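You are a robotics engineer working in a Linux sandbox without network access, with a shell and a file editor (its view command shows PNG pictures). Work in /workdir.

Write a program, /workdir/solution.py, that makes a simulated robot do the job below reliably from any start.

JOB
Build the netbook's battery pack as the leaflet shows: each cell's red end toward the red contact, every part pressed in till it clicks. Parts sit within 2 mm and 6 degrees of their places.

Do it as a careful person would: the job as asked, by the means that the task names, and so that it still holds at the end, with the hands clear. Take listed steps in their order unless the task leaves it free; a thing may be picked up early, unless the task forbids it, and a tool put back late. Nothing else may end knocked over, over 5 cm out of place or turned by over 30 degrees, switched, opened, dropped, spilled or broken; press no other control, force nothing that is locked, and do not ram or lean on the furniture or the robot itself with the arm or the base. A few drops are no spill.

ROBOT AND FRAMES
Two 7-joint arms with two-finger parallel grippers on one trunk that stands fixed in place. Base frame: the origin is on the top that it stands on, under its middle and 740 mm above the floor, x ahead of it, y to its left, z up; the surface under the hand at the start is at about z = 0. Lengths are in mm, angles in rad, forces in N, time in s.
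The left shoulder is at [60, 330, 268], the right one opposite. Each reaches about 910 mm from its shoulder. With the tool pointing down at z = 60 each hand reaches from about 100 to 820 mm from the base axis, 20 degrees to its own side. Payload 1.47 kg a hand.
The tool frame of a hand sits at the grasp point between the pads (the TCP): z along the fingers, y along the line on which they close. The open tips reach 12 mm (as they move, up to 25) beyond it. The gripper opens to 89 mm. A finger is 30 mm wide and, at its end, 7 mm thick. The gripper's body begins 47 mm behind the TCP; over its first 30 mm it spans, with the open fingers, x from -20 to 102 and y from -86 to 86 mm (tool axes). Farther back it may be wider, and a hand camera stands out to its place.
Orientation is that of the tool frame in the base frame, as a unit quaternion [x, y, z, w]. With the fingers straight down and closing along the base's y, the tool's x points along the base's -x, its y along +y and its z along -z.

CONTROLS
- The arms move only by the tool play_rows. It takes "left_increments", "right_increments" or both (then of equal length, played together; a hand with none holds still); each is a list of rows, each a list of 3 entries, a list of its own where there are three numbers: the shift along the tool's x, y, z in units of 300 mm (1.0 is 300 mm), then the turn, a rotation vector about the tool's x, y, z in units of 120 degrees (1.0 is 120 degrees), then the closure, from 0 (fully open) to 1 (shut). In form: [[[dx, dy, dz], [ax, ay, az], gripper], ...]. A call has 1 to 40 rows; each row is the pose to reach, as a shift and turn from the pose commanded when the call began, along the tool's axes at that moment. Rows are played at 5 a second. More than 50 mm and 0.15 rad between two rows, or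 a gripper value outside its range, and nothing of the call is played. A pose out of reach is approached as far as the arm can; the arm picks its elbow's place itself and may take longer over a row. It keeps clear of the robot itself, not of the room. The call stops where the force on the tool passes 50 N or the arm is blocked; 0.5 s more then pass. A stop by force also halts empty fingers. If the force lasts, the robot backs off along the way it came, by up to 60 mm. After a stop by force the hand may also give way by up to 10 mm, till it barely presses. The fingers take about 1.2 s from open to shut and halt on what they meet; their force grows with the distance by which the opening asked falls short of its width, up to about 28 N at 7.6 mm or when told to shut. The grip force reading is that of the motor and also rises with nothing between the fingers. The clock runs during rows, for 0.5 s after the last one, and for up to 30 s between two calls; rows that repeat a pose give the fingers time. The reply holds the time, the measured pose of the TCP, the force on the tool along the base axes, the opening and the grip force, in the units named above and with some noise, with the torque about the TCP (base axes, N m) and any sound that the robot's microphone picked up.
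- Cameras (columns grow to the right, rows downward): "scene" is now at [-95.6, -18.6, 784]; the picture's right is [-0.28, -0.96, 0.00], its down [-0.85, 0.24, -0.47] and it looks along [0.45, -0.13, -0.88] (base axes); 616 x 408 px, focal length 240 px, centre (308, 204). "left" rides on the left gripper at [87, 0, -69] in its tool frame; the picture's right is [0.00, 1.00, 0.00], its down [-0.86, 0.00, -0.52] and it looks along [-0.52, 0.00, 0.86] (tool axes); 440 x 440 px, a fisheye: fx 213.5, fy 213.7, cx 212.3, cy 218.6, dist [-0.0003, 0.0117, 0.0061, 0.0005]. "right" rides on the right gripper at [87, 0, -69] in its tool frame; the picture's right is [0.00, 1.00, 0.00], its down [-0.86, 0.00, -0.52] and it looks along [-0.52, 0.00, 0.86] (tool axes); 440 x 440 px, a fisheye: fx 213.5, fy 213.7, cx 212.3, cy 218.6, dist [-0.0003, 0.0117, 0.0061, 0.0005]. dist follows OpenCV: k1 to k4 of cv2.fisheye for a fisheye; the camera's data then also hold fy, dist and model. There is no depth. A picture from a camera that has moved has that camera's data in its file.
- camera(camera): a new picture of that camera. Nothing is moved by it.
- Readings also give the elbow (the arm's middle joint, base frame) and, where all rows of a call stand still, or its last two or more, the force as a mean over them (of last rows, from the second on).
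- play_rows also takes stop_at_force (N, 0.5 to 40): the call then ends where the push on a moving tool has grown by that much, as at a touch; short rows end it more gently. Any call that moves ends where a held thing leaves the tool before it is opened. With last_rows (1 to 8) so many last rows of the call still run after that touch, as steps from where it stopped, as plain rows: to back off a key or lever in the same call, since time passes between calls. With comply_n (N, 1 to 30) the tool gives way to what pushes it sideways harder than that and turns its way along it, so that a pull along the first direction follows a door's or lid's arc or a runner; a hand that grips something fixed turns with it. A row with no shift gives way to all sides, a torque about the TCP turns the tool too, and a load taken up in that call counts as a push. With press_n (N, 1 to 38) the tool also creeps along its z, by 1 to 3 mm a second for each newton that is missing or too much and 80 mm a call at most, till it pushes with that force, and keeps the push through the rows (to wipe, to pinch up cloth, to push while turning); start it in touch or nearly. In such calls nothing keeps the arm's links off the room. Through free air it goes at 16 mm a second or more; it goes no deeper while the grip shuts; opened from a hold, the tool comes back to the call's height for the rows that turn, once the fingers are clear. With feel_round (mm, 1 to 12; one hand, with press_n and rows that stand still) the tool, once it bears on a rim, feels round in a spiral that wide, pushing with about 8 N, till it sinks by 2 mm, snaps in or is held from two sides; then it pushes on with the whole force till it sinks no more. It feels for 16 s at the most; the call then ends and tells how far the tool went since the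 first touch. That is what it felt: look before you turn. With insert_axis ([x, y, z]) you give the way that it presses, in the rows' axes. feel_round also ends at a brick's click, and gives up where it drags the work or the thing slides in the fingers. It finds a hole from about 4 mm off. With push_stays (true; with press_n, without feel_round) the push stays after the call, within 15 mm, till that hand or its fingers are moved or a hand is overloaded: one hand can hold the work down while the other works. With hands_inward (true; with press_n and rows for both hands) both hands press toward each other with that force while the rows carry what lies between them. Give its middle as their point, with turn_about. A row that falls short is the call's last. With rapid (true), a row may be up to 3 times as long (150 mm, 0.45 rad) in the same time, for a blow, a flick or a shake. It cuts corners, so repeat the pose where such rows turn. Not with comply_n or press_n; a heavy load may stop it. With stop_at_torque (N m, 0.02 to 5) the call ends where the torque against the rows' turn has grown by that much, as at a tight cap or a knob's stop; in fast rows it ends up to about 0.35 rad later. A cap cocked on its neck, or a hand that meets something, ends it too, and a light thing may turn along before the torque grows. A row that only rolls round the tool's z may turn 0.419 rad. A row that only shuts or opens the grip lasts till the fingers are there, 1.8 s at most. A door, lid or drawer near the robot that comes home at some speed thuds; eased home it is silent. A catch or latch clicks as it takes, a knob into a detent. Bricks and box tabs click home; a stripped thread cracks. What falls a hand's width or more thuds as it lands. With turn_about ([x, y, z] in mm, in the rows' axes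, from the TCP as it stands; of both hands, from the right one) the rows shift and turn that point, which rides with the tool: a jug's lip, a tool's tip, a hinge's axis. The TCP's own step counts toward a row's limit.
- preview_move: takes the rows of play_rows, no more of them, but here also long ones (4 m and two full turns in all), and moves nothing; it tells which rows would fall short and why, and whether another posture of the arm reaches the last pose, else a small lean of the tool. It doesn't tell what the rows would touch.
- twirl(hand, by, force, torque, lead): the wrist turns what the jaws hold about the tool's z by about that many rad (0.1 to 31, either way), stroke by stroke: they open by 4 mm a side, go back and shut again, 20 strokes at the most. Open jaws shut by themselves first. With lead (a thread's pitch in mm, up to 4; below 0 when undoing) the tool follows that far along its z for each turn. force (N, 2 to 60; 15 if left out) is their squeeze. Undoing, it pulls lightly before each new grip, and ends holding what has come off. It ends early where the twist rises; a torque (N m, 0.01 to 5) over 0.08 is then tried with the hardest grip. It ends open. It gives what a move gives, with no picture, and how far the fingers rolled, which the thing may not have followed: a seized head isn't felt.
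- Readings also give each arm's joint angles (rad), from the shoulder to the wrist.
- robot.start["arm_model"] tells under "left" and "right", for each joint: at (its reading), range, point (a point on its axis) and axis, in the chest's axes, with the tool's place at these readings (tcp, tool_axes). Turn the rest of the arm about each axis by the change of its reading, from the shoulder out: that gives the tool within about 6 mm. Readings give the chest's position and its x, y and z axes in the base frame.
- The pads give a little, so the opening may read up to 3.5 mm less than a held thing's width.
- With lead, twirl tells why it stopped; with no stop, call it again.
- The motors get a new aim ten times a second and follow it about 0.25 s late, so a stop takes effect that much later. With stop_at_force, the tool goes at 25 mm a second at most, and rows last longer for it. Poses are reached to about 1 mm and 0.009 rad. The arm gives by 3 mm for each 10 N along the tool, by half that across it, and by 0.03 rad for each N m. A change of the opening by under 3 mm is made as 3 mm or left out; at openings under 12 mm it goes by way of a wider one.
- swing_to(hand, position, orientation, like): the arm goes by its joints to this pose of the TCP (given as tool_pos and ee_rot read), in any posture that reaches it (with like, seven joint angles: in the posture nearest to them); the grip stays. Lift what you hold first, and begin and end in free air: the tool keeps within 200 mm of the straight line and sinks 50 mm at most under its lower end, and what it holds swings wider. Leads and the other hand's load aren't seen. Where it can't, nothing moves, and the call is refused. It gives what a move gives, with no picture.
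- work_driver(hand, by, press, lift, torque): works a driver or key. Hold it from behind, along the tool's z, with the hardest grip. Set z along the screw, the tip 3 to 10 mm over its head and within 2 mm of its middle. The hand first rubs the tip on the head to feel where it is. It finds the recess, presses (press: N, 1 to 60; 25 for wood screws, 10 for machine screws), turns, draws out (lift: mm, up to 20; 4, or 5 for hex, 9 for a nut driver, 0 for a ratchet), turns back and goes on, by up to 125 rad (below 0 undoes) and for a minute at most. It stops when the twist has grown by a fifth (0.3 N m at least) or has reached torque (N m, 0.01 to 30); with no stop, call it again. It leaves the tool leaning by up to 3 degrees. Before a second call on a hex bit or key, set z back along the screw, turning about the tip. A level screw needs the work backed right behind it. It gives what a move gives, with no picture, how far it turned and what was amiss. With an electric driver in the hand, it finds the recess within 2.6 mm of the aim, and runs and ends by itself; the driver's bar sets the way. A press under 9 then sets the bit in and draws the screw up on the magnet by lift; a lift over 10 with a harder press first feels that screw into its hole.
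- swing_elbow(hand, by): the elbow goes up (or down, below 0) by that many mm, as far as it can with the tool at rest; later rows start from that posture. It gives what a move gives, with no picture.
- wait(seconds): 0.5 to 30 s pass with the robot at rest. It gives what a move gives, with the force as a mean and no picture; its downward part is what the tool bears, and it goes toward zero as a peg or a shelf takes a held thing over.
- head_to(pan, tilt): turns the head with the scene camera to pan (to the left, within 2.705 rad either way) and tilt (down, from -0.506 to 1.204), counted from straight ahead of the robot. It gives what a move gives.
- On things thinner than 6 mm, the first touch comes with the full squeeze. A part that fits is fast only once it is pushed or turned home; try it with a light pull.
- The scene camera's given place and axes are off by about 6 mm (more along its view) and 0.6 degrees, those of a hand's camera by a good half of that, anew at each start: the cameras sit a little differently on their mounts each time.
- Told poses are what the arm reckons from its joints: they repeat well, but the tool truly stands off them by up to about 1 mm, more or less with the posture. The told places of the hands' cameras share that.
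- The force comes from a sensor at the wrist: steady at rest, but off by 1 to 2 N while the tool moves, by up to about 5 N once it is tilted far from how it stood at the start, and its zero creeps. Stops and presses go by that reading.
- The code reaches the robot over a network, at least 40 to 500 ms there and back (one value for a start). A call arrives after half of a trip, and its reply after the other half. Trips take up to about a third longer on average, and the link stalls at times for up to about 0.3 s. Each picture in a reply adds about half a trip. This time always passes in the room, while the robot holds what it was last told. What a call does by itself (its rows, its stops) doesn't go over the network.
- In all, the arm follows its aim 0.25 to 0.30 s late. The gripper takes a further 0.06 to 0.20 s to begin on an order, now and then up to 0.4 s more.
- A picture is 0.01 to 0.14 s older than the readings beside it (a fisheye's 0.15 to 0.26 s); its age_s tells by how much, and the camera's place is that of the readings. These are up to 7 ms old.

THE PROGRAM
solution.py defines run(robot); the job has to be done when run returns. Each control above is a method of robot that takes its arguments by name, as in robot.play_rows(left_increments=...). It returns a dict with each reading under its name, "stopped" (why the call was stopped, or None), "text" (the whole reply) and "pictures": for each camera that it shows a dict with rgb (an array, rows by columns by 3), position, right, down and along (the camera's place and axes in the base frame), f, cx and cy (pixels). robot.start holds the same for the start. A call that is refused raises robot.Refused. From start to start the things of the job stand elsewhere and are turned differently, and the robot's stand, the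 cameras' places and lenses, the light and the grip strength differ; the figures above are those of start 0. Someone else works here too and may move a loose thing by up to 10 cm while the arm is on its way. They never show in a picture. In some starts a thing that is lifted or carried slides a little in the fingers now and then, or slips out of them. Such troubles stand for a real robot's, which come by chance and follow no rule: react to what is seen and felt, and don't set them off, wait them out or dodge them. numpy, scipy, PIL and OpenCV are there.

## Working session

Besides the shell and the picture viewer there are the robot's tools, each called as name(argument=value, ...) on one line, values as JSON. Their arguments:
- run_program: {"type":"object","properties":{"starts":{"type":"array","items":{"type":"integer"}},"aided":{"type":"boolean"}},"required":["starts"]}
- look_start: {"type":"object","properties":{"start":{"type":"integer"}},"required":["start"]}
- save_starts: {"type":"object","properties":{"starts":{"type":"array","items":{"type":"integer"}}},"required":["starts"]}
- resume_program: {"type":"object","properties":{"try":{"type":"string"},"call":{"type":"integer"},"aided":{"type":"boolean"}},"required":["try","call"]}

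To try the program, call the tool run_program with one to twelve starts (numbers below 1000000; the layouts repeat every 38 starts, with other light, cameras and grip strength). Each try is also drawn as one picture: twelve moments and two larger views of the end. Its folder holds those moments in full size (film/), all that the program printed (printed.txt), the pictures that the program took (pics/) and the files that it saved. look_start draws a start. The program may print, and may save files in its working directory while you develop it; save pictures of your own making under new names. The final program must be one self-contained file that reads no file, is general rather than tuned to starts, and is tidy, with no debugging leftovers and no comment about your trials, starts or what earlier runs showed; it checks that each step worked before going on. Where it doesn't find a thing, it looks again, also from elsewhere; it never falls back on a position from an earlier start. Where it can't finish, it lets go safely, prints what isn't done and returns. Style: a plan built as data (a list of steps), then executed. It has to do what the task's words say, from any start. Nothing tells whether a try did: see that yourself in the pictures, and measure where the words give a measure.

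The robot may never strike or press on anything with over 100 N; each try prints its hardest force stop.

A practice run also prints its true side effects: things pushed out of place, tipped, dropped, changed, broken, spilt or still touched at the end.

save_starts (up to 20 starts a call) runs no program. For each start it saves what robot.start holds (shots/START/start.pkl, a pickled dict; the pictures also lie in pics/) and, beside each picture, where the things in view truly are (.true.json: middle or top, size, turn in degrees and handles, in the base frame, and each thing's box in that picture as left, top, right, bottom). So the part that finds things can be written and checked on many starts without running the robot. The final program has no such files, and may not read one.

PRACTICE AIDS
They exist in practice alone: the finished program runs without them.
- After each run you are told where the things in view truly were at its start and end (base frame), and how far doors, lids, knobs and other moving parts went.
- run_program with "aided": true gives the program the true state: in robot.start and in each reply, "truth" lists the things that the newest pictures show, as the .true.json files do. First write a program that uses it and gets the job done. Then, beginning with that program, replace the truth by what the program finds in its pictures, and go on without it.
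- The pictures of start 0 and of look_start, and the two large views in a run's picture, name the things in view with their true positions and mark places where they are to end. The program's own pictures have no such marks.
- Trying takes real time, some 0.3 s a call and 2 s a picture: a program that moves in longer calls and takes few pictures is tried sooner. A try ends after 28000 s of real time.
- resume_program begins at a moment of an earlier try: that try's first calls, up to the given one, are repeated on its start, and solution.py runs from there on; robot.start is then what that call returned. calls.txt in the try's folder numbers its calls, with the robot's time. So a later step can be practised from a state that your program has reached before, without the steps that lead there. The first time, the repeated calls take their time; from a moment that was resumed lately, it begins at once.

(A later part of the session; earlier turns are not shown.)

```bash
cd /workdir; cat src/70_plan.py src/40_arm.py src/50_rig.py
```

```text
# ---------------------------------------------------------------------------------- the plan

@dataclass(eq=False)
class Step:
    """One part to be fitted."""
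    name: str
    kind: Kind
    seat: np.ndarray        # its pose in the shell's frame
    entry: float = 12.      # how far above the seat it still touches nothing
    drop: float = 7.        # how far above the seat it may be let go
    push: tuple = (0, 0)    # where on its top it is pressed


PLAN = [
    Step('protection board', CIRCUIT, frame(-Y, Z, (-22.35, 25.1, 23.5))),
    Step('blade connector', CONNECTOR, frame(-Y, Z, (-22.35, -72.1, 23.5))),
    Step('black contact', BLACK, frame(X, Z, (5.55, 107.3, 23.5)), entry=22, drop=8, push=(0, -5.5)),
    Step('red contact', RED, frame(X, Z, (5.55, -107.3, 23.5)), entry=22, drop=8, push=(0, 5.5)),
    *(Step(f'{side} link', LINK, frame(X, Z, (5.5, y, 23.5))) for side, y in (('left', 35.6), ('right', -35.6))),
    *(Step(f'{side} {row} cell', CELL, frame(-Y, Z, (x, y, 23)), entry=22, drop=16)
      for row, x in (('back', 16.3), ('front', -5)) for side, y in (('left', 71.3), ('middle', -0.2), ('right', -71.7))),
    Step('lid', LID, frame(-Y, Z, (0, 0, 30)), entry=15),
]


def fetch(builder, steps, failures):
    """Gets hold of a part for the first of the steps; tells whether it lay in its place and is now pressed in instead."""
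    step, bench = steps[0], builder.bench
    seats, loose = [bench.shell @ s.seat for s in steps if s.kind is step.kind], bench.loose(step.kind)
    if not loose or failures and len(loose) < len(seats) or failures % 4 == 3:
        builder.take_stock([s.kind for s in steps])
    thing = builder.choose(steps)
    arm = builder.handier(thing)[failures // 2 % 2]
    shots = builder.locate(arm, thing, seats)
    if builder.sits(thing, step):
        thing.pose = bench.shell @ step.seat
        builder.press(arm, thing, step, again=True)
    elif any(builder.sits(thing, later) for later in steps):
        raise Setback(f'the {step.kind.name} has fallen into the place of a later one')
    elif failures % 5 == 4 or not ways_to_pick(thing, bench):
        builder.nudge(arm, thing)
    else:
        builder.pick(arm, thing, shots)
    return thing.seated


def advance(builder, steps, failures):
    """Does what comes next for the first of the steps; tells whether its part is then pressed in."""
    step, arm = steps[0], next((arm for arm in builder.arms if arm.load), None)
    if not arm:
        return fetch(builder, steps, failures)
    if failures < 3 and not arm.load.doubtful and builder.can_seat(arm, step):
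        builder.press(arm, builder.insert(arm, step), step)
        return True
    if failures < 3 and not arm.load.doubtful and builder.can_pass(arm):
        builder.hand_over(arm)
    elif failures < 3 and step.kind is CIRCUIT and abs(arm.held[2, 1]) > 0.5 and builder.can_pass(arm):
        builder.inspect(arm)
    else:
        builder.lay_down(arm)
    return False


def carry_out(builder, steps):
    """Does the first of the steps, trying again after setbacks; tells whether it is done."""
    failures = 0    # in a row
    for _ in range(30):
        try:
            if advance(builder, steps, failures):
                return True
            failures = 0
        except Setback as setback:
            print(f'{steps[0].name}: {setback}')
            failures, builder.setbacks = failures + 1, builder.setbacks + 1
            with suppress(Setback):
                builder.back_off()
                for arm in builder.arms if failures > 1 else ():
                    builder.park(arm)
    return False


def run(robot):
    builder, steps = Builder(robot), list(PLAN)
    if not builder.find_bench():
        print('nothing is done: the work board is not to be seen')
        return
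    while steps and carry_out(builder, steps):
        print(f'{steps.pop(0).name}: pressed in')
    for arm in builder.arms:
        with suppress(Setback):
            if arm.load:
                builder.lay_down(arm)
        with suppress(Setback):
            builder.park(arm)
    if steps:
        print('not done:', ', '.join(step.name for step in steps))
# -------------------------------------------------------------------------------------- arms

OPEN = 89.
PAD = 30.
LINKS = np.array([box(-56, 56, -62, 100, -113, 50), box(-48, 48, -50, 115, -48, 200),  # from the shoulder,
                  box(-45, 97, -72, 45, 190, 338), box(-65, 97, -102, 42, 248, 470),    # the arm stretched up
                  box(-65, 15, -88, 42, 460, 678), box(-140, 15, -50, 50, 585, 735)])


def tip(width):
    """How far the finger tips reach beyond the TCP at this opening."""
    return np.sqrt(55 ** 2 - (width / 2 - 9) ** 2) - 29.6


def gripper(width):
    """The gripper as boxes in the tool frame; the first four are the fingers."""
    y, z = width / 2, tip(width)
    side = [(7, 0, 6), (12.5, 6, 48), (32, 38, 62), (54, 54, 92)]
    fingers = [box(-PAD / 2, PAD / 2, s * y, s * (y + out), z - a, z - b) for out, a, b in side for s in (1, -1)]
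    return np.array(fingers + [box(-38, 38, -52, 52, -150, -45), box(-58, -33, -20, 20, -123, -85),
                               box(30, 110, -22, 22, -105, -60)])


PALM = gripper(OPEN)[8:]
PARKED = np.array([0, -0.6, 0, 2.0, 0, 1.8, 0])     # joint angles at which an arm is out of the way,
RAISED = np.array([0, -0.6, 0, 1.0, 0, 1.6, 0])     # and at which it leaves room on its own side too


class Arm:
    """One arm: its kinematics, its readings and its elementary moves."""

    def __init__(self, side, start, call):
        self.side, self.call, model = side, call, start['arm_model'][side]
        chest = frame(start['chest axes'][0], start['chest axes'][2], start['chest position'])
        self.limits, self.reference = np.array(model['range']) + (0.15, -0.15), np.array(model['at'])
        self.limits[0], self.limits[5, 0] = (-1.9, 1.9), 0.3    # clear of the pole, and with the wrist bent one way
        self.pivots, self.axes = carry(chest, np.array(model['point'])), unit(model['axis'] @ chest[:3, :3].T)
        self.twists = np.zeros((7, 4, 4))
        self.twists[:, :3, :3] = np.cross(np.eye(3), self.axes[:, None])
        self.twists[:, :3, 3] = np.cross(self.pivots, self.axes)
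        self.tool = chest @ frame(model['tool_axes'][0], model['tool_axes'][2], model['tcp'])
        self.shoulder = self.pivots[1]
        self.sign = np.sign(self.shoulder[1])
        self.sense = np.sign(self.axes[0, 2])     # the left arm is the mirror image of the right one
        self.links = inv(self.chain(np.zeros(7))[:6]) @ pose(self.shoulder) @ np.diag([1, self.sense, 1, 1]) @ LINKS
        self.load = self.held = None    # the thing in the fingers, and its pose in the tool's frame
        self.read(start)
        self.mount = Guess(inv(self.pose) @ told_place(start['pictures'][side]), (2.5, 2.5, 6, 0.35, 0.35, 0.35))
        self.asked, self.trail = self.width, []     # the opening last asked for, the postures swung from

    def read(self, reply):
        self.pose = pose(reply[self.side + '_tool_pos'], Rotation.from_quat(reply[self.side + '_ee_rot']).as_rotvec())
        self.joints, self.force, self.torque, self.width = (
            np.array(reply[f'{self.side}_{name}']) for name in ('joint angles', 'ft_force', 'wrist_torque', 'width'))

    def chain(self, joints):
        """How each link has moved from where it is in the arm's model."""
        angle = (joints - self.reference)[..., None, None]
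        out = np.eye(4) + np.sin(angle) * self.twists + (1 - np.cos(angle)) * (self.twists @ self.twists)
        for i in range(1, 7):
            out[..., i, :, :] = out[..., i - 1, :, :] @ out[..., i, :, :]
        return out

    def tcp(self, joints):
        return self.chain(joints)[..., 6, :, :] @ self.tool

    def body(self, joints, hand):
        """The boxes of the links, followed by the boxes `hand`, which are given in the tool frame."""
        chain = self.chain(joints)
        return np.concatenate([chain[..., :6, :, :] @ self.links, chain[..., 6:, :, :] @ self.tool @ hand], -3)

    def solve(self, targets, seeds):
        """Joint angles that reach the targets, with the third joint as in the seeds; NaN where there are none."""
        joints = np.array(np.broadcast_to(seeds, np.broadcast_shapes(targets.shape[:-2] + (7,), seeds.shape)))
        free = [0, 1, 3, 4, 5]
        for _ in range(14):
            chain = self.chain(joints)
            tcp, links = chain[..., 6, :, :] @ self.tool, chain[..., free, :, :]
            axes, pivots = ((links[..., :3, :3] @ v[free, :, None])[..., 0] for v in (self.axes, self.pivots))
            levers = place(tcp)[..., None, :] - pivots - place(links)
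            rates = np.concatenate([np.cross(axes, levers) / 300, np.cross(axes, tcp[..., None, :3, 2])], -1)
            miss = np.concatenate([place(targets - tcp) / 300, (targets - tcp)[..., :3, 2]], -1)
            step = np.linalg.solve(rates @ rates.swapaxes(-1, -2) + 1e-3 * np.eye(5), rates @ miss[..., None])[..., 0]
            joints[..., free] += step / np.maximum(1, abs(step).max(-1, keepdims=True) / 0.5)
        left = inv(self.tcp(joints)) @ targets
        joints[..., 6] += np.arctan2(left[..., 1, 0], left[..., 0, 0]) * np.sign(self.axes[6] @ self.tool[:3, 2])
        joints = (joints + np.pi) % (2 * np.pi) - np.pi
        joints[(norm(miss, axis=-1) > 0.005) | ~self.allows(joints)] = np.nan
        return joints

    def allows(self, joints):
        return ((joints > self.limits[:, 0]) & (joints < self.limits[:, 1])).all(-1)

    def postures(self, targets):
        """For each target a few postures, and how awkward each of them is to take up."""
        wrist = place(targets) - 240 * targets[:, :3, 2] - self.shoulder
        seeds = np.array([[-third, 0.2, third, 1.7, fifth, 1.3, 0]
                          for third in (0, 0.6, -0.6, 1.2, -1.2) for fifth in (0, 1.4, -1.4)])
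        seeds = seeds + np.outer(self.sense * np.arctan2(wrist[:, 1], wrist[:, 0]), np.eye(7)[0])[:, None]
        joints = self.solve(targets[:, None], seeds)
        cost = (joints[..., 2] ** 2 + 0.15 * joints[..., 4] ** 2 + 2 * ramp(joints[..., 5], 0.6, 0.3)
                + 3 * ramp(abs(joints[..., 6]), 2.4, 3) + 3 * ramp(joints[..., 3], 2.65, 3)
                + 0.3 * abs(joints - self.joints).max(-1))
        return joints, np.nan_to_num(cost, nan=np.inf)

    def hand(self):
        """The gripper and what it holds, as boxes in the tool frame."""
        own = gripper(self.width)
        return np.concatenate([own, [self.held @ self.load.kind.box]]) if self.load else own

    def boxes(self):
        return self.body(self.joints, self.hand())

    def swing(self, joints, target):
        self.trail.append(self.joints)
        reply = self.call('swing_to', hand=self.side, position=place(target).tolist(), like=joints.tolist(),
                          orientation=Rotation.from_matrix(target[:3, :3]).as_quat().tolist())
        if reply['stopped']:
            raise Setback(f'the {self.side} arm was stopped: {reply["stopped"]}')

    def slide(self, target, step=25., **manner):
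        """Moves in a straight line; `manner` holds further arguments for play_rows."""
        by = offset(self.pose, target)
        count = int(np.clip(np.ceil(max(norm(by[:3]) / step, norm(by[3:]) / 0.1)), 1, 40))
        steps = [inv(self.pose) @ moved(self.pose, by * (k + 1) / count) for k in range(count)]
        rows = [[(place(s) / 300).tolist(), (turn_of(s) / radians(120)).tolist(),
                 float(np.clip(1 - self.asked / OPEN, 0, 1))] for s in steps]
        self.call('play_rows', **{self.side + '_increments': rows}, **manner)

    def settle(self, target):
        """Moves to a pose nearby, and corrects what is left of the way; small moves overshoot, so by halves."""
        self.slide(target, stop_at_force=6)
        for _ in range(2):
            left = offset(self.pose, target)
            if norm(left[:2]) > 0.5 or norm(left[3:]) > 0.015:
                self.slide(moved(self.pose, left / 2), stop_at_force=6)

    def grip(self, width):
        self.asked = width
        self.slide(self.pose)

    def grasp(self):
        return Grip(inv(self.held), self.load.kind.size[abs(self.held[1, :3]).argmax()], 0)

    def release(self, gap):
        """Opens the fingers by `gap` on each side; gives the thing that they held."""
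        thing, width, self.load = self.load, self.grasp().width, None
        self.grip(width + 2 * gap)
        return thing

    def withdraw(self, distance):
        self.slide(self.pose @ pose(-distance * Z), step=12)
# ------------------------------------------------------------------------ moving and looking

class Rig:
    """Both arms and their cameras, moved so that they keep clear of the bench and of each other."""

    def __init__(self, robot):
        self.robot, self.bench, self.dice = robot, Bench(), np.random.default_rng(0)
        self.clicks = 0     # heard since the part in question was picked up
        self.barred = []    # the swings that the robot has refused, or made in its own way
        self.arms = [Arm(side, robot.start, self.call) for side in ('left', 'right')]

    def call(self, control, **arguments):
        try:
            reply = getattr(self.robot, control)(**arguments)
        except self.robot.Refused as refusal:
            raise Refusal(f'{control} was refused: {refusal}') from None
        self.clicks += sum('snap' in line for line in reply['text'].splitlines() if 'heard' in line)
        if 'left_tool_pos' in reply:
            for arm in self.arms:
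                arm.read(reply)
        for arm in self.arms:
            if arm.load and (arm.width < 2 or f'{arm.side} hand): the held thing left' in (reply['stopped'] or '')):
                lost, part, arm.load = arm.load, arm.pose @ arm.held, None
                lost.doubtful = True
                lost.pose = frame(part[:3, 0], Z, (*part[:2, 3], self.bench.ground(place(part)) + lost.kind.size[2] / 2))
                self.bench.things.append(lost)
                raise Setback(f'the {lost.kind.name} slipped out of the {arm.side} hand')
        return reply

    def other(self, arm):
        return self.arms[arm is self.arms[0]]

    def room(self, arm, joints, hand, obstacles):
        """How much room the arm has in these postures."""
        body = arm.body(joints, hand)
        return np.minimum(clearance(body[..., 1:, :, :], obstacles), clearance(body[..., 5:, :, :], body[..., :2, :, :]))

    def reachable(self, arm, targets, costs, hand, obstacles, margin):
        """Yields (cost, index, joints) for targets at which the arm has room, the cheap ones first."""
        order = np.argsort(costs, kind='stable')
        order = order[np.isfinite(costs[order])]
        for start in range(0, len(order), 200):
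            some = order[start:start + 200]
            some = some[clearance(targets[some, None] @ hand, obstacles, margin) >= margin]
            if len(some):
                joints, awkward = arm.postures(targets[some])
                total = awkward + costs[some, None]
                for _ in range(40):
                    i, j = np.unravel_index(total.argmin(), total.shape)
                    if np.isinf(total[i, j]):
                        break
                    if self.room(arm, joints[i, j], hand, obstacles) >= margin:
                        yield total[i, j], some[i], joints[i, j]
                        total[i] = np.inf
                    total[i, abs(joints[i] - joints[i, j]).max(-1) < 0.05] = np.inf

    def passable(self, arm, start, end, obstacles, margin):
        """Whether one swing leads from a posture to another; it may leave and enter tight places."""
        span = abs(end - start).max()
        share = np.linspace(0, 1, 3 + int(span / 0.03))
        path = start + np.outer(share, end - start)
        line = place(arm.tcp(path))
        if (any(abs(np.r_[start, end] - swing).max() < 0.25 for swing in self.barred)
                or norm(line - line[0] - np.outer(share, line[-1] - line[0]), axis=1).max() > 170
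                or line[:, 2].min() < line[[0, -1], 2].min() - 40):
            return False
        room = self.room(arm, path, arm.hand(), obstacles)
        needed = np.minimum(room[0] + 20 * span * share, room[-1] + 20 * span * (1 - share)) - 1.5
        return (room >= np.minimum(needed, margin)).all()

    def route(self, arm, goal, obstacles, detours=0):
        """Postures that lead to the goal with the fewest swings, or None; so many random `detours` are tried as well."""
        ends = np.array([arm.joints, goal])
        stops = [s for lift in ((0, 0, 25), (0, 0, 70), (-40, 0, 150), (0, 0, 280))
                 for s in arm.solve(pose(lift) @ arm.tcp(ends), ends)]
        stops += [*arm.solve(arm.tcp(ends) @ pose(-110 * Z), ends), *np.c_[ends[::-1, 0], ends[:, 1:]], PARKED]
        stops += [start + lift for start in (arm.joints, ends.mean(0), goal)
                  for lift in ((0, -0.3, 0, -0.1, 0, 0, 0), (0, -0.6, 0, -0.5, 0, 0, 0))] + arm.trail[:-7:-1]
        stops += [*arm.joints + self.dice.normal(size=(detours, 7)) * np.linspace(0.1, 0.6, detours)[:, None]]
        margin = 4 if detours else 12
        stops = [s for s in stops if arm.allows(s) and self.room(arm, s, arm.hand(), obstacles) > margin - 3]
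        routes = [[arm.joints]]
        for route in routes:
            if self.passable(arm, route[-1], goal, obstacles, margin):
                return route[1:] + [goal]
            ways = [self.passable(arm, route[-1], stop, obstacles, margin) for stop in stops]
            routes += [route + [stop] for stop, way in zip(stops, ways) if way]
            stops = [stop for stop, way in zip(stops, ways) if not way]
        return None

    def travel(self, arm, joints, target, obstacles, detours=0):
        """Swings to a posture, if there is a way that the robot accepts."""
        for _ in range(5):
            route = self.route(arm, joints, obstacles, detours)
            if not route:
                break
            for stop in route:
                swing = np.r_[arm.joints, stop]
                with suppress(Refusal):
                    arm.swing(stop, target if stop is joints else arm.tcp(stop))
                    if stop is joints:
                        return True
                    if abs(arm.joints - stop).max() < 0.3:
                        continue
                self.barred.append(swing)
                break
        return False

    def obstacles(self, arm):
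        return np.array([*self.bench.boxes(), *self.other(arm).boxes(), STRAYS])

    def go(self, arm, targets, costs, reserved=()):
        """Takes the arm to the best of the targets to which there is a way."""
        obstacles = np.array([*self.obstacles(arm), *reserved])
        options = itertools.islice(self.reachable(arm, targets, costs, arm.hand(), obstacles, 15), 15)
        return any(self.travel(arm, joints, targets[index], obstacles) for _, index, joints in options)

    def openings(self, arm, targets, costs, back, obstacles):
        """Yields (cost, index, joints) for postures `back` mm before targets that the arm can then slide to."""
        for cost, index, joints in self.reachable(arm, targets, costs, PALM, obstacles, 4):
            joints = arm.solve(targets[index] @ pose(-back * Z), joints)
            if not np.isnan(joints).any() and self.room(arm, joints, PALM, obstacles) > 4:
                yield cost, index, joints

    def approach(self, arm, targets, costs, back):
        """Takes the arm to `back` mm before the best of the targets; gives that target's index."""
        obstacles = self.obstacles(arm)
        for _, index, joints in itertools.islice(self.openings(arm, targets, costs, back, obstacles[:-1]), 60):
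            if (self.room(arm, joints, arm.hand(), obstacles[:-1]) > 2
                    and self.travel(arm, joints, targets[index] @ pose(-back * Z), obstacles)):
                return index
        raise Setback(f'the {arm.side} hand cannot get there')

    def park(self, arm, posture=PARKED):
        """Takes the arm out of the way, after the other one if that hems it in."""
        def parked(one):
            return (min(abs(one.joints - posture).max(), abs(one.joints - RAISED).max()) < 0.2
                    or any(self.travel(one, posture, one.tcp(posture), self.obstacles(one), detours) for detours in (0, 60)))

        if not (parked(arm) or parked(self.other(arm)) and parked(arm)):
            raise Setback(f'the {arm.side} arm cannot make way')

    def shoot(self, arm):
        self.call('wait', seconds=0.5)
        picture = self.call('camera', camera=arm.side)['pictures'][arm.side]
        cover = np.concatenate([arm.pose @ gripper(arm.width)[:-1], self.other(arm).body(
            self.other(arm).joints, gripper(self.other(arm).width))])
        return Shot(picture, arm.pose, arm.mount, cover)

    def look(self, arm, points, liking, cover, distances, reserved=()):
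        """Takes a picture of the points from where `liking` (a cost for each direction to the camera) is best."""
        leans = [(0, 0)] + list(itertools.product((28, 55), range(0, 360, 45)))
        turns = np.array([spin(Z, way) @ spin(Y, lean) @ spin(Z, yaw - way) @ frame(X, -Z)
                          for lean, way in leans for yaw in range(0, 360, 30)])
        rays = unit(np.array([(x, y, 1) for x in (-0.45, 0, 0.45) for y in (0, -0.3, -0.65)]))
        turn, ray, distance = (np.array(v) for v in zip(*itertools.product(turns, rays, distances)))
        back = -((turn @ arm.mount.pose)[:, :3, :3] @ ray[..., None])[..., 0]
        eyes = points.mean(0) + back * distance[:, None]
        targets = pose(eyes - place(turn @ arm.mount.pose)) @ turn
        turning = np.arccos(np.clip((np.einsum('nij,ij->n', turn[:, :3, :3], arm.pose[:3, :3]) - 1) / 2, -1, 1))
        costs = liking(back) + 2 * (1 + turn[:, 2, 2]) + 3 * (1 - ray[:, 2]) + distance / 60 + 0.3 * turning
        sight = unit((points - eyes[:, None]) @ (turn @ arm.mount.pose)[:, :3, :3])
        costs += 12 * (crosses(points, eyes[:, None], cover) | (sight[..., 2] < 0.55) | (sight[..., 1] > 0.15)).mean(-1)
        if not self.go(arm, targets, costs, reserved):
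            raise Setback(f'the {arm.side} hand finds no place to look from')
        return self.shoot(arm)

    def survey(self, arm, slant):
        """Pictures of the arm's half of the bench, from above or, by `slant`, somewhat from one side."""
        shots = []
        for x, y in ((70, 340), (-150, 340), (-150, 110), (70, 110)):
            patch = dots((x - 100, x, x + 100), arm.sign * y + np.array([-120, 0, 120]), [BOARD_TOP]) + 15 * slant
            with suppress(Setback):
                shots.append(self.look(arm, carry(self.bench.board, patch), lambda way: way @ (3 * slant - 20 * Z),
                                       self.bench.furniture(), (240, 290)))
        return shots

    def circle(self, arm):
        """Pictures of the shell, with the hand turned about its own axis from one to the next."""
        if not self.go(arm, self.bench.shell @ frame(X, -Z, (0, 0, 130))[None], np.zeros(1)):
            raise Setback(f'the {arm.side} hand does not reach the shell')
        shots, start, joints = [], arm.pose, arm.joints
        for wrist in (-2.1, 0, 2.1):
            turned = np.r_[joints[:6], wrist]
            if self.travel(arm, turned, start @ inv(arm.tcp(joints)) @ arm.tcp(turned), self.obstacles(arm)):
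                shots.append(self.shoot(arm))
        return shots
```

```bash
cd /workdir; cat src/20_things.py src/45_grips.py; cat build.sh wrap_plain.py wrap_resume.py ed.py show.sh sb.sh
```

```text
# ------------------------------------------------------------------------------------ things

def dots(xs, ys, zs):
    return np.array(list(itertools.product(xs, ys, zs)), float)


def rod(length, radius):
    return np.array([carry(spin(X, a), np.array([s * length / 2, radius, 0])) for a in range(0, 360, 15) for s in (1, -1)])


@dataclass(eq=False)
class Mark:
    """What tells a part from itself turned by one of the `flips`: points that have a colour, and others that lack it."""
    flips: np.ndarray
    colour: str
    points: np.ndarray
    screen: tuple = ()      # boxes of the part that can hide the points
    foil: np.ndarray = None


@dataclass(eq=False)
class Kind:
    """A kind of part. Its x axis runs along it, y goes through its faces, and z is up once it is seated."""
    name: str
    size: tuple
    depth: float            # how far below its top the finger tips hold it for seating
    turns: np.ndarray       # the turns that leave it as it is
    shape: dict             # its colours, each with the corners of the convex pieces that have it
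    blind: tuple = ()       # boxes that hide those pieces from the sides where they have another colour
    mark: Mark = None

    @property
    def box(self):
        return block(self.size)

    @property
    def thin(self):
        return self.size[1] < 10

    def guess(self, at, slack):
        return Guess(at, slack, self.shape, self.blind)


def contact(colour, depth):
    strips = [corners(box(-17.5, 17.5, s * 2.1, s * 2.15, -4.5, 4.5)) for s in (1, -1)]
    return Kind(f'{colour} contact', (41, 5, 19), depth, spin(Z, [0, 180]),
                {colour: [corners(block((41, 4.2, 19)))], 'grey': strips}, [block((40, 3.8, 18))])


BLACK, RED, LINK = contact('black', 5.5), contact('red', 5.5), contact('yellow', 7)
CIRCUIT = Kind('protection board', (110, 7, 19), 8, spin(Z, [0]),
               {'circuit': [corners(box(-55, 55, 3.4, 3.5, -9.5, 9.5))],
                'lacquer': [corners(box(-55, 55, 0.5, 3.1, -9.5, 9.5))],
                'white': [corners(box(36, 52, -3.5, 0.5, -2, 9))]},
               [box(-70, 70, 3.2, 3.3, -25, 10.5)],
               Mark(spin(np.array([Z, X, Y]), 180), 'light', dots((40, 44, 48), (-3.6,), (1, 3.5, 6)),
                    [box(-55, 55, 0.6, 3.5, -30, 30), box(34, 54, -3.5, 0.3, -3, 11)],
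                    np.r_[dots((27, 30), (0.4,), (-3, 0, 3)), dots((40, 44, 48), (0.4,), (-5, -6.5))]))
CONNECTOR = Kind('blade connector', (34, 7, 19), 7, spin(Z, [0, 180]), {'blue': [corners(block((34, 7, 19)))]}, (),
                 Mark(spin(Y, [180]), 'blue', dots(range(-12, 13), (-3.5, 3.5), (-4, -7)), [block((34, 6, 19))]))
CELL = Kind('cell', (65, 18, 18), 12, spin(X, np.arange(0, 360, 15)), {'cell': [rod(65, 9)]},
            [box(s * 32.6, s * 32.7, -15, 15, -15, 15) for s in (1, -1)],
            Mark(spin(Z, [180]), 'red', dots((24, 26, 28), (0,), (0,))))
LID = Kind('lid', (232, 58, 14), 10, spin(Z, [0]), {'grey': [corners(box(-116, 116, -29, 29, 6.9, 7))]}, (),
           Mark(spin(Z, [180]), 'grey', dots(range(68, 95, 2), (-8, -3, 2, 7), (7,))))


@dataclass(eq=False)
class Thing:
    kind: Kind
    pose: np.ndarray
    seated: bool = False
    doubtful: bool = False      # it is not known for certain how it lies

    @property
    def box(self):
        return self.pose @ self.kind.box


# The fixtures and the furniture, in the frame of the work board: on the table, under the board's middle.
BOARD_TOP = 12.
BOARD = box(-150, 150, -380, 380, 0, BOARD_TOP)
NEST_MIDDLE = pose((-10, 0, 0))
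NEST = NEST_MIDDLE @ np.array([box(s * 30, s * 37.7, -45.1, 45.1, 12, 20) for s in (1, -1)]
                              + [box(-22.1, 22.1, s * 117, s * 124.7, 12, 20) for s in (1, -1)])
HOLDERS = np.array([block((47.4, 12.8, 9), (75, y, 16.5)) for y in (170, 220, 270, 320)]
                   + [block((14.4, 117.4, 8.6), (-15, 245, 16.3)), block((14.4, 41.4, 8.6), (-85, 245, 16.3))])
CRADLES = np.array([block((20.6, 51.4, 8), (x, y, 16)) for x in (85, 10, -65) for y in (-195, -299.5)])
ROOM = np.array([box(-900, 900, -1500, 1500, -100, 0), BOARD,
                 box(380, 500, -1500, 1500, 0, 1500), box(-900, 900, 628, 700, 0, 1500),  # the walls
                 box(-900, 900, -900, -630, 0, 280)])                                  # the next bench
LEAF = spin(Y, 20) @ box(0, 0.1, -210, 210, 0, 282)     # the leaflet's face, from the middle of its foot
LEAFLET = np.array([pose((93, 0, 0)) @ spin(Z, turn) @ pose((-93, 0, 0)) @ spin(Y, 20) @ box(-3, 3, -215, 215, 0, 285)
                    for turn in (0, 180)])
POLE = np.array([box(-100, 80, -35, 35, 0, 125), box(-130, 0, -30, 30, 0, 900)])
FEET = np.array([pose((60, y, 0)) @ spin(Z, turn) @ box(-radius, radius, -0.41 * radius, 0.41 * radius, 0, height)
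                 for y in (330, -330) for radius, height in ((62, 10), (50, 160))      # the round bases of the arms
                 for turn in (0, 45, 90, 135)])
STRAYS = box(-900, 900, -900, 900, 0, 32)     # where a thing may lie that someone has moved
TRAY = np.array([box(-29.2, 29.2, -116, 116, 12, 23)]       # the shell from outside, in its own frame
                + [box(-25, 25, s * 110.5, s * 113.7, 12, 33.2) for s in (1, -1)])
SHELL = np.array([box(x0, x1, -116, 116, 12, z1) for x0, x1, z1 in  # its floor and walls
                  ((-29.2, 29.2, 14), (-29.2, -14.2, 23), (4.6, 6.9, 23), (25.8, 29.2, 23))] + [*TRAY[1:]])


def tops(boxes):
    """The top faces of upright boxes, as thin convex pieces."""
    return [corners(b @ box(-1, 1, -1, 1, 0.98, 1)) for b in boxes]


class Bench:
    """What is known of the scene."""

    def __init__(self):
        self.board = self.shell = self.leaflet = None
        self.things = []

    def furniture(self, brush=0.):
        """The table, the work board, and what stands round them; the leaflet is set back by `brush`."""
        return np.array([*self.board @ ROOM, *self.leaflet @ pose(brush * X) @ LEAFLET, *POLE, *FEET])

    def clutter(self, but=()):
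        """Everything that stands on the table or the work board."""
        loose = [t.box for t in self.things if t not in but]
        return np.array([*self.board @ np.concatenate([HOLDERS, CRADLES, NEST]), *self.shell @ SHELL, *loose])

    def boxes(self, but=(), brush=0.):
        return np.concatenate([self.furniture(brush), self.clutter(but)])

    def loose(self, kind):
        return [thing for thing in self.things if thing.kind is kind and not thing.seated]

    def ground(self, points, things=()):
        """The height of what is under the points: one of the things, the shell, the work board or the table."""
        return np.max([top(b) * (abs(carry(inv(b), points * (1, 1, 0) + b[2, 3] * Z)) < 1).all(-1)
                       for b in (self.board @ BOARD, self.shell @ TRAY[0], *(thing.box for thing in things))], 0)

    def region(self, middle, reach):
        """The part of the table round a point in which things can lie: (x0, x1, y0, y1)."""
        x, y = middle[:2]
        return max(x - reach, 20), min(x + reach, self.board[0, 3] + 350), y - reach, y + reach


# ------------------------------------------------------------------------------------- grips

BRUSH = 6.      # how much nearer to the leaflet than the arms the fingers may come: they may just touch it


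@dataclass(eq=False)
class Grip:
    """A way to hold a part."""
    tool: np.ndarray    # the tool's pose in the part's frame
    width: float
    cost: float
    gap: float = 5.     # between each finger and the part, before they close

    def boxes(self):
        """The room that the gripper takes up while it closes, in the part's frame."""
        return self.tool @ np.concatenate([gripper(self.width)[:2], gripper(self.width + 2 * self.gap)])


def grips(kind, closing, approach, depths, shifts, pitches=(0,)):
    """Grips that close along one axis of a part and come in along another, rated by how much of it they cover."""
    size, across = np.array(kind.size), np.cross(closing, approach)
    width, found = abs(closing) @ size, []
    pad = dots(np.arange(0.5 - PAD / 2, PAD / 2), [0], tip(width) - np.arange(1.25, 20, 0.5))
    for depth, shift, pitch, sign in itertools.product(depths, shifts, pitches, (1, -1)):
        tips = across * shift + approach * (depth - abs(approach) @ size / 2 - PAD / 2 * abs(np.sin(radians(pitch))))
        tool = frame(sign * across, approach, tips) @ spin(Y, sign * pitch) @ pose(-tip(width) * Z)
        area = (abs(carry(tool, pad)) < size / 2).all(1).sum() / 2
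        if area > 14:
            found.append(Grip(tool, width, 60 / area + abs(pitch) / 40))
    return found


@cache
def seating_grips(kind):
    """The grips with which a part can be put into the shell: from above, by its faces."""
    reach = {CIRCUIT: 24, LID: 30, CELL: 16}.get(kind, 14)
    upright = grips(kind, Y, -Z, [kind.depth], np.arange(-reach, reach + 1, 2))
    return [Grip(turn @ g.tool, g.width, g.cost + (g.tool[0, 3] / reach) ** 2 * 2) for g in upright for turn in kind.turns]


def takeovers(kind, grip):
    """The seating grips that the other hand can take while this grip holds."""
    options = seating_grips(kind)
    room = clearance(np.array([g.boxes() for g in options]), grip.boxes(), 5)
    if room.max() < 1.5:
        raise Setback(f'the {kind.name} leaves the other hand no room')
    return [Grip(g.tool, g.width, g.cost + (5 - r) / 3) for g, r in zip(options, room) if r >= 1.5]


@cache
def lifting_grips(kind):
    """The grips with which a thin part that lies can be lifted and handed over: by its ends or its edges."""
    length, thickness, _ = kind.size
    found = []
    for side in (Y, -Y):
        depths, pitches = thickness - np.array([0.3, 1.3, 2.5]), (0, 15, -15, 30, -30)
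        found += grips(kind, Z, -side, depths, [s * d for s in (1, -1) for d in np.arange(18, length / 2 + 4, 3)], pitches)
        if length < OPEN - 15:
            found += grips(kind, X, -side, depths, np.arange(-15, 16, 3), pitches)
    useful = []
    for grip in found:
        with suppress(Setback):
            useful.append(Grip(grip.tool, grip.width, 1 + grip.cost + min(g.cost for g in takeovers(kind, grip))))
    return useful


@cache
def spare_grips(kind):
    """Grips that are only good for taking a part out of an awkward place and laying it down elsewhere."""
    found, size = [], np.array(kind.size)
    for closing, approach in itertools.product((X, Y, Z), (X, -X, Y, -Y, Z, -Z) if kind.thin else (-Z,)):
        width, height, breadth = closing @ size, abs(approach) @ size, abs(np.cross(closing, approach)) @ size
        if breadth and width < OPEN - 15:
            shifts = np.linspace(-1, 1, 7) * min(breadth / 4, 25) if breadth > 20 else range(-14, 15, 2)
            depths = {min(depth, height - 0.3, 20) for depth in (height, 0.7 * height, 12 if kind is CELL else 6)}
            found += grips(kind, closing, approach, depths, shifts, range(-45, 46, 15))
    turns = kind.turns if kind is CELL else [np.eye(4)]
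    return [Grip(turn @ g.tool, g.width, 7 + g.cost) for g in found for turn in turns]


def ways_to_pick(thing, bench):
    """The grips for which there is room where the thing is now, with their costs there."""
    kind, around, ways = thing.kind, bench.boxes([thing], BRUSH), []
    options = [g for g in seating_grips(kind) + spare_grips(kind) + (lifting_grips(kind) if kind.thin else [])
               if (thing.pose @ g.tool)[2, 2] < -0.7]
    around = around[[clearance(thing.box[None], b[None], 120) < 120 or i < 2 for i, b in enumerate(around)]]
    for gap in (5, 3, 1.5):
        options = [Grip(g.tool, g.width, g.cost, gap) for g in options]
        hands = thing.pose @ np.array([g.boxes() for g in options]).reshape(len(options), -1, 4, 4)
        under, beside = clearance(hands, around[:2], 4), clearance(hands, around[2:], 4)
        flank = np.minimum(beside, clearance(hands @ np.diag([1, 1, 0.5, 1]), around[1:2], 4))
        costs = (5 - gap) / 3 + 2 * ramp(flank, 2, 0) + 7 * np.maximum(-np.minimum(beside, under), 0)
        ways += [Grip(g.tool, g.width, g.cost + cost + 2 * (1 + (thing.pose @ g.tool)[2, 2]), gap)
                 for g, cost, fits in zip(options, costs, (beside > -1) & (under > -1)) if fits]
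        options = [g for g, cost in zip(options, costs) if cost > (5 - gap) / 3 + 0.6]
        if not options:
            break
    return ways


def ways_to_push(thing, bench):
    """Yields (pose, shift, cost) for the pushes with which the shut fingers can move a part away from what hems it in."""
    around, floor = bench.boxes([thing], BRUSH), bottom(thing.box)
    heading = frame(thing.pose[:3, 2 * (abs(thing.pose[2, 0]) > 0.7)], Z, (*thing.pose[:2, 3], floor + tip(0)))
    for face, aim, skew, (yaw, stand) in itertools.product(
            heading @ spin(Z, range(0, 360, 90)), (0, 0.8, -0.8), (0, 35, -35), ((0, PAD / 2 + 2), (90, 10))):
        depth, breadth = abs(inv(face) @ thing.box)[:2, :3].sum(1)
        way = (face @ spin(Z, skew))[:3, 0]
        for rise in (1.5, 4, 10):
            start = face @ pose((-depth - stand, aim * breadth, rise)) @ spin(Z, yaw) @ frame(X, -Z)
            path = pose(np.outer(range(0, 26, 5), way))[:, None] @ start @ gripper(0)
            if floor + rise < top(thing.box) - 2 and clearance(path, around, 1).min() > 0.5:
                room = clearance(pose([20 * way]) @ thing.box, around[top(around) > floor + 2])
                yield from ((start @ turn, 25 * way, (rise - room) / 2 + abs(skew) / 35) for turn in spin(Z, [0, 180]))
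                break


def resting_pose(kind, grip):
    """The pose over the ground in which a part is best let go: a thin one flat, or else leaning so that it falls flat."""
    ways = (spin(Y, [0, 45, -45])[:, None] @ spin(X, range(0, 360, 45))).reshape(-1, 4, 4) if kind.thin else kind.turns
    height = np.full(len(ways), 9.) if kind is CELL else -bottom(ways @ kind.box)
    fall = np.maximum(-bottom(ways[:, None] @ grip.boxes()).min(1) - height - 2, 0)
    best = ((ways @ grip.tool)[:, 2, 2] + fall / 10 + kind.thin * (abs(ways[:, 2, 2]) ** 3 + abs(ways[:, 2, 0]))).argmin()
    return pose((height + fall)[best] * Z) @ ways[best]
#!/bin/bash
cd /workdir && python3 - <<'P'
import glob
open('pack.py','w').write('\n\n'.join(open(f).read().rstrip('\n')+'\n' for f in sorted(glob.glob('src/*.py'))))
P
import sys; sys.path.insert(0,'/workdir')
import devrun
def run(robot): devrun.main(robot)
import sys,glob,pickle,re; sys.path.insert(0,'/workdir')
import numpy as np, devrun
CASES={'039_start177/state424':6,'031_start148/state1116':12,'031_start146/state389':6,'031_start114/state61':1,'031_start124/state63':1,'031_start138/state309':5}
def run(robot):
    now=np.r_[robot.start['left_joint angles'],robot.start['right_joint angles']]
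    def far(c): return abs(np.concatenate([a[1] for a in pickle.load(open(f'/workdir/runs/{c}.pkl','rb'))['arms']])-now).max()
    c=min(CASES,key=far); print(c,far(c))
    devrun.main(robot,resume=f'/workdir/runs/{c}.pkl',upto=CASES[c])
def sub(f,a,b):
    f=[x for x in __import__('glob').glob('src/*.py')+__import__('glob').glob('*.py') if x.startswith(('src/'+f,f))][0]
    s=open(f).read(); assert s.count(a)>=1,(f,a); open(f,'w').write(s.replace(a,b,1))
#!/bin/bash
# show.sh run from to [grep -v pattern]
awk -v a=$2 -v b=$3 '{n=substr($1,2)+0; if(n>=a&&n<=b) print}' /workdir/runs/$1/log.txt | grep -vE "${4:-^$}" | cut -c1-${W:-170}
#!/bin/bash
# sb.sh run regex before after : context of the first matching setback
n=$(grep -E "SETBACK.*$2" runs/$1/log.txt | sed -n "${N:-1}p" | cut -d' ' -f1 | tr -d '#'); ./show.sh $1 $((n-$3)) $((n+$4)) "${5:-^$}" | sed -E 's/ lens\[.*//; s/; the commanded.*//'
```

```bash
cd /workdir; ./show.sh 042_start180 276 294 | cut -c1-200; grep -n "" runs/042_start180/calls.txt | sed -n 282,292p | cut -c1-250
```

```text
#276 467s    rows r n6 d[0.1, 0.4, 15.1] a[-0.1, 0.2, -0.2] feel 7 -> [335.3, -152.2, 58.5] F[1.1, 0.0, 0.8] w5.1 
#277 468s    rows r n1 d[0.0, 0.0, -0.0] a[0.0, -0.0, -0.0] feel None -> [335.1, -152.3, 58.3] F[0.4, -0.2, -0.2] w10.8 
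#277 468s press right 
#278 469s    rows r n3 d[-0.1, -0.2, -11.4] a[0.0, -0.0, -0.0] feel None -> [335.7, -152.0, 69.9] F[0.2, -0.1, -0.2] w10.8 
#279 470s    rows r n1 d[-0.0, -0.0, 0.0] a[-0.0, -0.0, -0.0] feel None -> [335.9, -151.8, 70.0] F[0.4, 0.0, -0.1] w0.0 
#279 470s push right 
#280 472s    rows r n1 d[-0.1, -4.8, 5.4] a[-0.8, 0.7, 0.2] feel 6 -> [335.0, -147.1, 64.1] F[0.6, 0.0, 0.2] w0.0 
#281 472s    rows r n1 d[0.3, -0.1, -0.3] a[-0.1, -0.0, 0.0] feel 6 -> [335.2, -147.1, 64.2] F[0.5, -0.1, 0.0] w0.0 
#282 473s    rows r n1 d[0.2, -0.1, -0.2] a[-0.1, -0.0, 0.0] feel 6 -> [336.6, -147.5, 65.2] F[0.6, -0.1, 0.0] w0.0 
#283 475s    rows r n4 d[-0.9, -0.6, 9.0] a[-0.1, -0.0, 0.1] feel 3 -> [335.2, -146.3, 58.6] F[0.4, 0.1, 0.7] w0.0 stopped in row 4 (right hand): the force on the tool ch
#284 476s    rows r n1 d[0.5, 0.5, 1.5] a[-0.1, -0.0, 0.1] feel None -> [335.7, -146.3, 58.4] F[-0.3, 0.5, 4.0] w0.0 
#285 477s    rows r n1 d[-0.2, 0.5, 1.5] a[0.3, -0.1, -0.3] feel None -> [336.2, -146.5, 58.0] F[-2.0, 1.1, 7.1] w0.0 
#286 478s    rows r n1 d[-0.9, 0.2, 1.5] a[-0.3, -0.1, -0.3] feel None -> [336.2, -146.9, 57.9] F[-1.6, 1.2, 9.0] w0.0 
#287 479s    rows r n1 d[-0.9, -0.3, 1.5] a[0.1, -0.2, 0.4] feel None -> [336.1, -145.1, 57.7] F[-0.3, 1.4, 10.0] w0.0 
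#288 480s    rows r n1 d[-0.6, 1.5, 1.5] a[-0.2, -0.0, -0.2] feel None -> [335.6, -145.6, 57.5] F[-0.7, -0.4, 2.5] w0.0 stopped in row 1 (right hand): the force on the to
#289 482s    rows r n4 d[2.2, -2.4, -42.5] a[-0.0, -0.0, -0.0] feel None -> [337.4, -143.3, 99.4] F[0.3, -0.1, 0.1] w0.0 
#289 482s ===== left link cpu 183
#289 482s locate left 
#290 490s    swing r [324.0, -330.0, 423.0] q[0.0, -0.6, 0.0, 2.0, 0.0, 1.8, 0.0] dq0.00 w0.0 
#291 494s    swing l [254.0, 141.0, 91.0] q[0.6, -0.1, 0.0, 2.6, 0.3, 1.1, -0.7] dq0.06 w50.5 
#294 498s    swing l [339.0, 152.0, 93.0] q[0.8, -0.2, 0.0, 2.7, -0.7, 0.8, -1.8] dq0.09 w50.5 
282:282 473.4 s play_rows
283:283 475.1 s play_rows
284:284 476.0 s play_rows
285:285 476.9 s play_rows
286:286 477.9 s play_rows
287:287 478.8 s play_rows
288:288 480.1 s play_rows
289:289 481.6 s play_rows
290:290 489.9 s swing_to
291:291 493.8 s swing_to
292:292 494.9 s wait
```

```bash
cd /workdir; cat devrun.py; cat src/10_geometry.py | head -40
```

```text
"dev harness: logs to log.txt, saves overlays and state for resuming"
import sys,os,time,traceback,pickle,glob; sys.path.insert(0,'/workdir')
import pack
from pack import *
from vd import overlay
NAMES={LID:'battery lid',CELL:'lithium cell',CONNECTOR:'blade connector',LINK:'link contact',RED:'red contact',BLACK:'black contact',CIRCUIT:'protection board'}
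KINDS={k.name:k for k in NAMES}
class Enough(Exception): pass
N_PLAN=len(PLAN)
class G: n=0; t=0; truth={}; b=None; ov=0; f=None; step=''; chaos=None; drops=0; most=0
def L(*a):
    if G.f is None: G.f=open('log.txt','a')
    print(f'#{G.n} {G.t:.0f}s',*a,file=G.f,flush=True)
def r(v,d=1): return np.round(np.asarray(v,float),d).tolist()
class Rec:
    def __init__(s,robot): s._r=robot; s.start=robot.start; s.Refused=robot.Refused
    def __getattr__(s,n):
        f=getattr(s._r,n)
        def g(**k):
            try: rep=f(**k)
            except s.Refused as e: L('REFUSED',n,e,r(k.get('position',0)),r(k.get('like',0),2)); raise
            G.n+=1; G.t=rep.get('time_s',G.t)
            if n=='camera' and rep.get('truth'): G.truth=rep['truth']
            ex=[l for l in rep['text'].split('\n') if 'heard' in l]
            if n=='play_rows':
                h='left' if 'left_increments' in k else 'right'; rows=k[h+'_increments']
                L(f"   rows {h[0]} n{len(rows)} d{r(np.array(rows[-1][0])*300)} a{r(np.array(rows[-1][1])*120)} feel {k.get('stop_at_force') or k.get('feel_round') and 'ROUND'} -> {r(rep[h+'_tool_pos'])} F{r(rep[h+'_ft_force'])} w{rep[h+'_width']}",(rep['stopped'] or '')[:60],*ex)
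            elif n=='swing_to':
                h=k['hand']; L(f"   swing {h[0]} {r(k['position'],0)} q{r(k['like'])} dq{abs(np.array(rep[h+'_joint angles'])-k['like']).max():.2f} w{rep[h+'_width']}",rep['stopped'] or '',*ex)
            elif ex or rep['stopped']: L('  ',n,rep['stopped'],*ex)
            if n=='swing_to' and G.chaos and G.b and not rep['stopped']:
                arm=G.b.arms[k['hand']=='right']
                if arm.load and G.drops<G.most and G.rng.random()<G.chaos.get(arm.load.kind.name,G.chaos['*']) and rep[arm.side+'_tool_pos'][2]<200:
                    G.drops+=1; d=G.rng.normal(size=3)*(6,10,0); arm.read(rep); d=(d@arm.pose[:3,:3]/300).tolist(); L('CHAOS drop',arm.load.kind.name)
                    play=s.__getattr__('play_rows'); key=arm.side+'_increments'
                    play(**{key:[[d,[0,0,0],1.]]}); play(**{key:[[[0,0,0],[0,0,0],max(0,1-(arm.width+14)/89)]]*3}); rep=play(**{key:[[[0,0,0],[0,0,0],1.]]})
            return rep
        return g
def true_of(kind,at):
    T=G.truth; T=T['things'] if isinstance(T,dict) and 'things' in T else T
    c=[t for t in T if t['name']==NAMES[kind]]
    if not c: return ''
    t=min(c,key=lambda t:norm(np.array(t['centre'])-place(at)))
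    return f"err{r(place(at)-t['centre'])} true yaw{t['yaw']} tilt{t['tilt']}"
def desc(T): return f"{r(place(T))} x{r(T[:3,0],2)} z{r(T[:3,2],2)}"
_adjust=pack.adjust
def adjust(bodies,shots,cover,reaches=(5,3,1.5,1,1),lenses=()):
    _adjust(bodies,shots,cover,reaches,lenses)
    who=sys._getframe(1).f_code.co_name
    if who not in('fit','calibrate','find_leaflet') and reaches[-1]<=1:
        b=bodies[0]; kind=[k for k in NAMES if k.shape is b.shape]
        L(f"  {who} sup",[r(support(b,[s],cover),2) for s in shots],'moved',r(offset(np.eye(4),inv(b.prior)@b.pose)*[1,1,1,57,57,57]),true_of(kind[0],b.pose) if kind else '',
          *[f"body{r(offset(x.prior,x.pose)*[1,1,1,57,57,57])}" for x in bodies[1:]],*[f"lens{r(offset(np.eye(4),x.pose)*[1,1,1,57,57,57])}" for x in lenses])
        show(who,shots,bodies,cover)
def show(who,shots,bodies,cover):
    b=bodies[0]; size=max(norm(p,axis=1).max() for ps in b.shape.values() for p in ps); ims=[]
    for s in shots:
        d=norm(place(s.camera-b.pose)); ims.append(overlay(s,bodies,cover,centre=place(b.pose),r=float(min(215*(size+25)/d,220)),size=400))
    cv2.imwrite(f'ov{G.n:04d}_{who}.jpg',np.hstack(ims)[...,::-1])
pack.adjust=adjust
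_orient=pack.orient
def orient(kind,at,shots,cover):
    o=_orient(kind,at,shots,cover)
    if kind.mark and sys._getframe(1).f_code.co_name!='fit': L('  orient','kept' if o[0] is at else 'FLIPPED',r(o[1],2))
    return o
pack.orient=orient
_find=pack.find
def find(kind,shots,bench,region,known,count=1,starts=(),seats=()):
    pickle.dump(dict(kind=kind.name,shots=[s.n for s in shots],board=bench.board,shell=bench.shell,leaflet=bench.leaflet,things=[(t.kind.name,t.pose,t.seated,t in known) for t in bench.things],
        mounts={s.n:(s.mount.pose,s.wobble.pose) for s in shots},region=region,count=count,starts=starts,seats=seats,truth=G.truth),open(f'find{G.n}_{kind.name[:3]}.pkl','wb'))
    t0=time.process_time(); f=_find(kind,shots,bench,region,known,count,starts,seats)
    for sc,t in (f if len(shots)<5 or G.n<70 or count<2 else f[-1:]): L(f'  find {kind.name} {sc:.2f}',desc(t.pose),true_of(kind,t.pose),f'{time.process_time()-t0:.0f}s')
    if len(shots)<4 and f: show('find',shots,[Guess(f[0][1].pose,(),kind.shape,kind.blind)],bench.clutter([t for t in bench.things if t not in known]))
    if not f: L('  find',kind.name,'none')
    return f
pack.find=find
_sag=pack.sag
def sag(at,shot):
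    v=_sag(at,shot); L(f'  sag {v:.2f} bottom dir {np.degrees(np.arctan2(*(-np.sign(v)*at[1::-1,2]))):.0f} eye',r(carry(inv(at),place(shot.camera)),0)); return v
pack.sag=sag
_shoot=Rig.shoot
def shoot(self,arm):
    s=_shoot(self,arm); s.n=G.n
    pickle.dump(dict(n=G.n,side=arm.side,told=s.told,cover=s.cover,mount=s.mount.pose,held=[(a.load.kind.name,a.pose@a.held) for a in self.arms if a.load]),open('shots.pkl','ab')); return s
Rig.shoot=shoot
def wrap(name):
    f=getattr(Builder,name)
    def g(self,*a,**k):
        extra=''
        if name=='close_on': extra=f'w{a[2].width} gap{a[2].gap} cost{a[2].cost:.1f} tool {desc(a[2].tool)}'
        L(name,*[x.side for x in a if isinstance(x,Arm)],extra); t0=time.process_time()
        try: return f(self,*a,**k)
        except Setback as e: L('SETBACK',name,e); raise
    setattr(Builder,name,g)
for n,f in list(vars(Builder).items()):
    if callable(f) and n not in('placings','gauge','handier','can_seat','can_pass','sits','choose','whim','ways') and not n.startswith('_'): wrap(n)
_carry=pack.advance
def advance(builder,steps,failures):
    if len(steps)<=G.left: raise Enough
    G.b=builder; L('=====',steps[0].name,f'cpu {time.process_time():.0f}')
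    st=dict(n=G.n,step=N_PLAN-len(steps),board=builder.bench.board,shell=builder.bench.shell,leaflet=builder.bench.leaflet,things=[(t.kind.name,t.pose,t.seated,t.doubtful) for t in builder.bench.things],setbacks=builder.setbacks,
            mounts=[(a.mount.pose,a.mount.prior) for a in builder.arms],start=G.start,arms=[(a.pose,a.joints,a.width) for a in builder.arms],hold=[(a.load and a.load.kind.name,a.held,a.load and a.load.doubtful,a.asked) for a in builder.arms])
    pickle.dump(st,open(f'state{G.n}.pkl','wb'))
    return _carry(builder,steps,failures)
pack.advance=advance
def main(robot,resume=None,upto=None,chaos=None,most=6):
    G.chaos,G.most,G.rng=chaos,most,np.random.default_rng(0 if resume else int(robot.start['pictures']['scene']['rgb'].sum()))
    rec=Rec(robot); G.start=robot.start
    G.left=len(PLAN)-(upto or 99)
    if resume:
        st=pickle.load(open(resume,'rb')); G.n=st['n']; G.start=rec.start=st['start']; now=robot.start; del PLAN[:st['step']]
        def find_bench(self):
            B=self.bench; B.board,B.shell,B.leaflet=st['board'],st['shell'],st['leaflet']; B.things=[Thing(KINDS[n],*p) for n,*p in st['things']]; self.setbacks=st.get('setbacks',0)
            for a,(m,p),(l,h,g,k) in zip(self.arms,st['mounts'],st['hold']):
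                a.mount.pose,a.mount.prior=m,p; a.read(now); a.load=l and Thing(KINDS[l],np.eye(4),False,bool(g)); a.held,a.asked=h,k
            return True
        Builder.find_bench=find_bench
    G.start={k:v for k,v in G.start.items()}
    try: pack.run(rec)
    except Enough: pass
    except Exception: traceback.print_exc(); L(traceback.format_exc())
    L('end',f'cpu {time.process_time():.0f}')
"""Builds the netbook's battery pack.

Poses are 4x4 matrices in the robot's base frame, in mm. A box is the matrix that maps the cube
[-1, 1]^3 onto it, so that it can be carried along by a pose like any other frame.
"""
import itertools
from contextlib import suppress
from dataclasses import dataclass
from functools import cache, partial

import cv2
import numpy as np
from numpy import radians
from numpy.linalg import inv, norm
from scipy import ndimage
from scipy.spatial import ConvexHull
from scipy.spatial.transform import Rotation

X, Y, Z = np.eye(3)


class Setback(Exception):
    """Something did not go as planned; the step may be tried again."""


class Refusal(Setback):
    """The robot has refused a call."""


# ---------------------------------------------------------------------------------- geometry

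def pose(shift=(0, 0, 0), turn=(0, 0, 0)):
    """Poses from shifts and rotation vectors."""
    shift, turn = np.broadcast_arrays(np.asarray(shift, float), np.asarray(turn, float))
    out = np.tile(np.eye(4), shift.shape[:-1] + (1, 1))
    out[..., :3, :3] = Rotation.from_rotvec(turn.reshape(-1, 3).copy()).as_matrix().reshape(shift.shape + (3,))
    out[..., :3, 3] = shift
    return out
```

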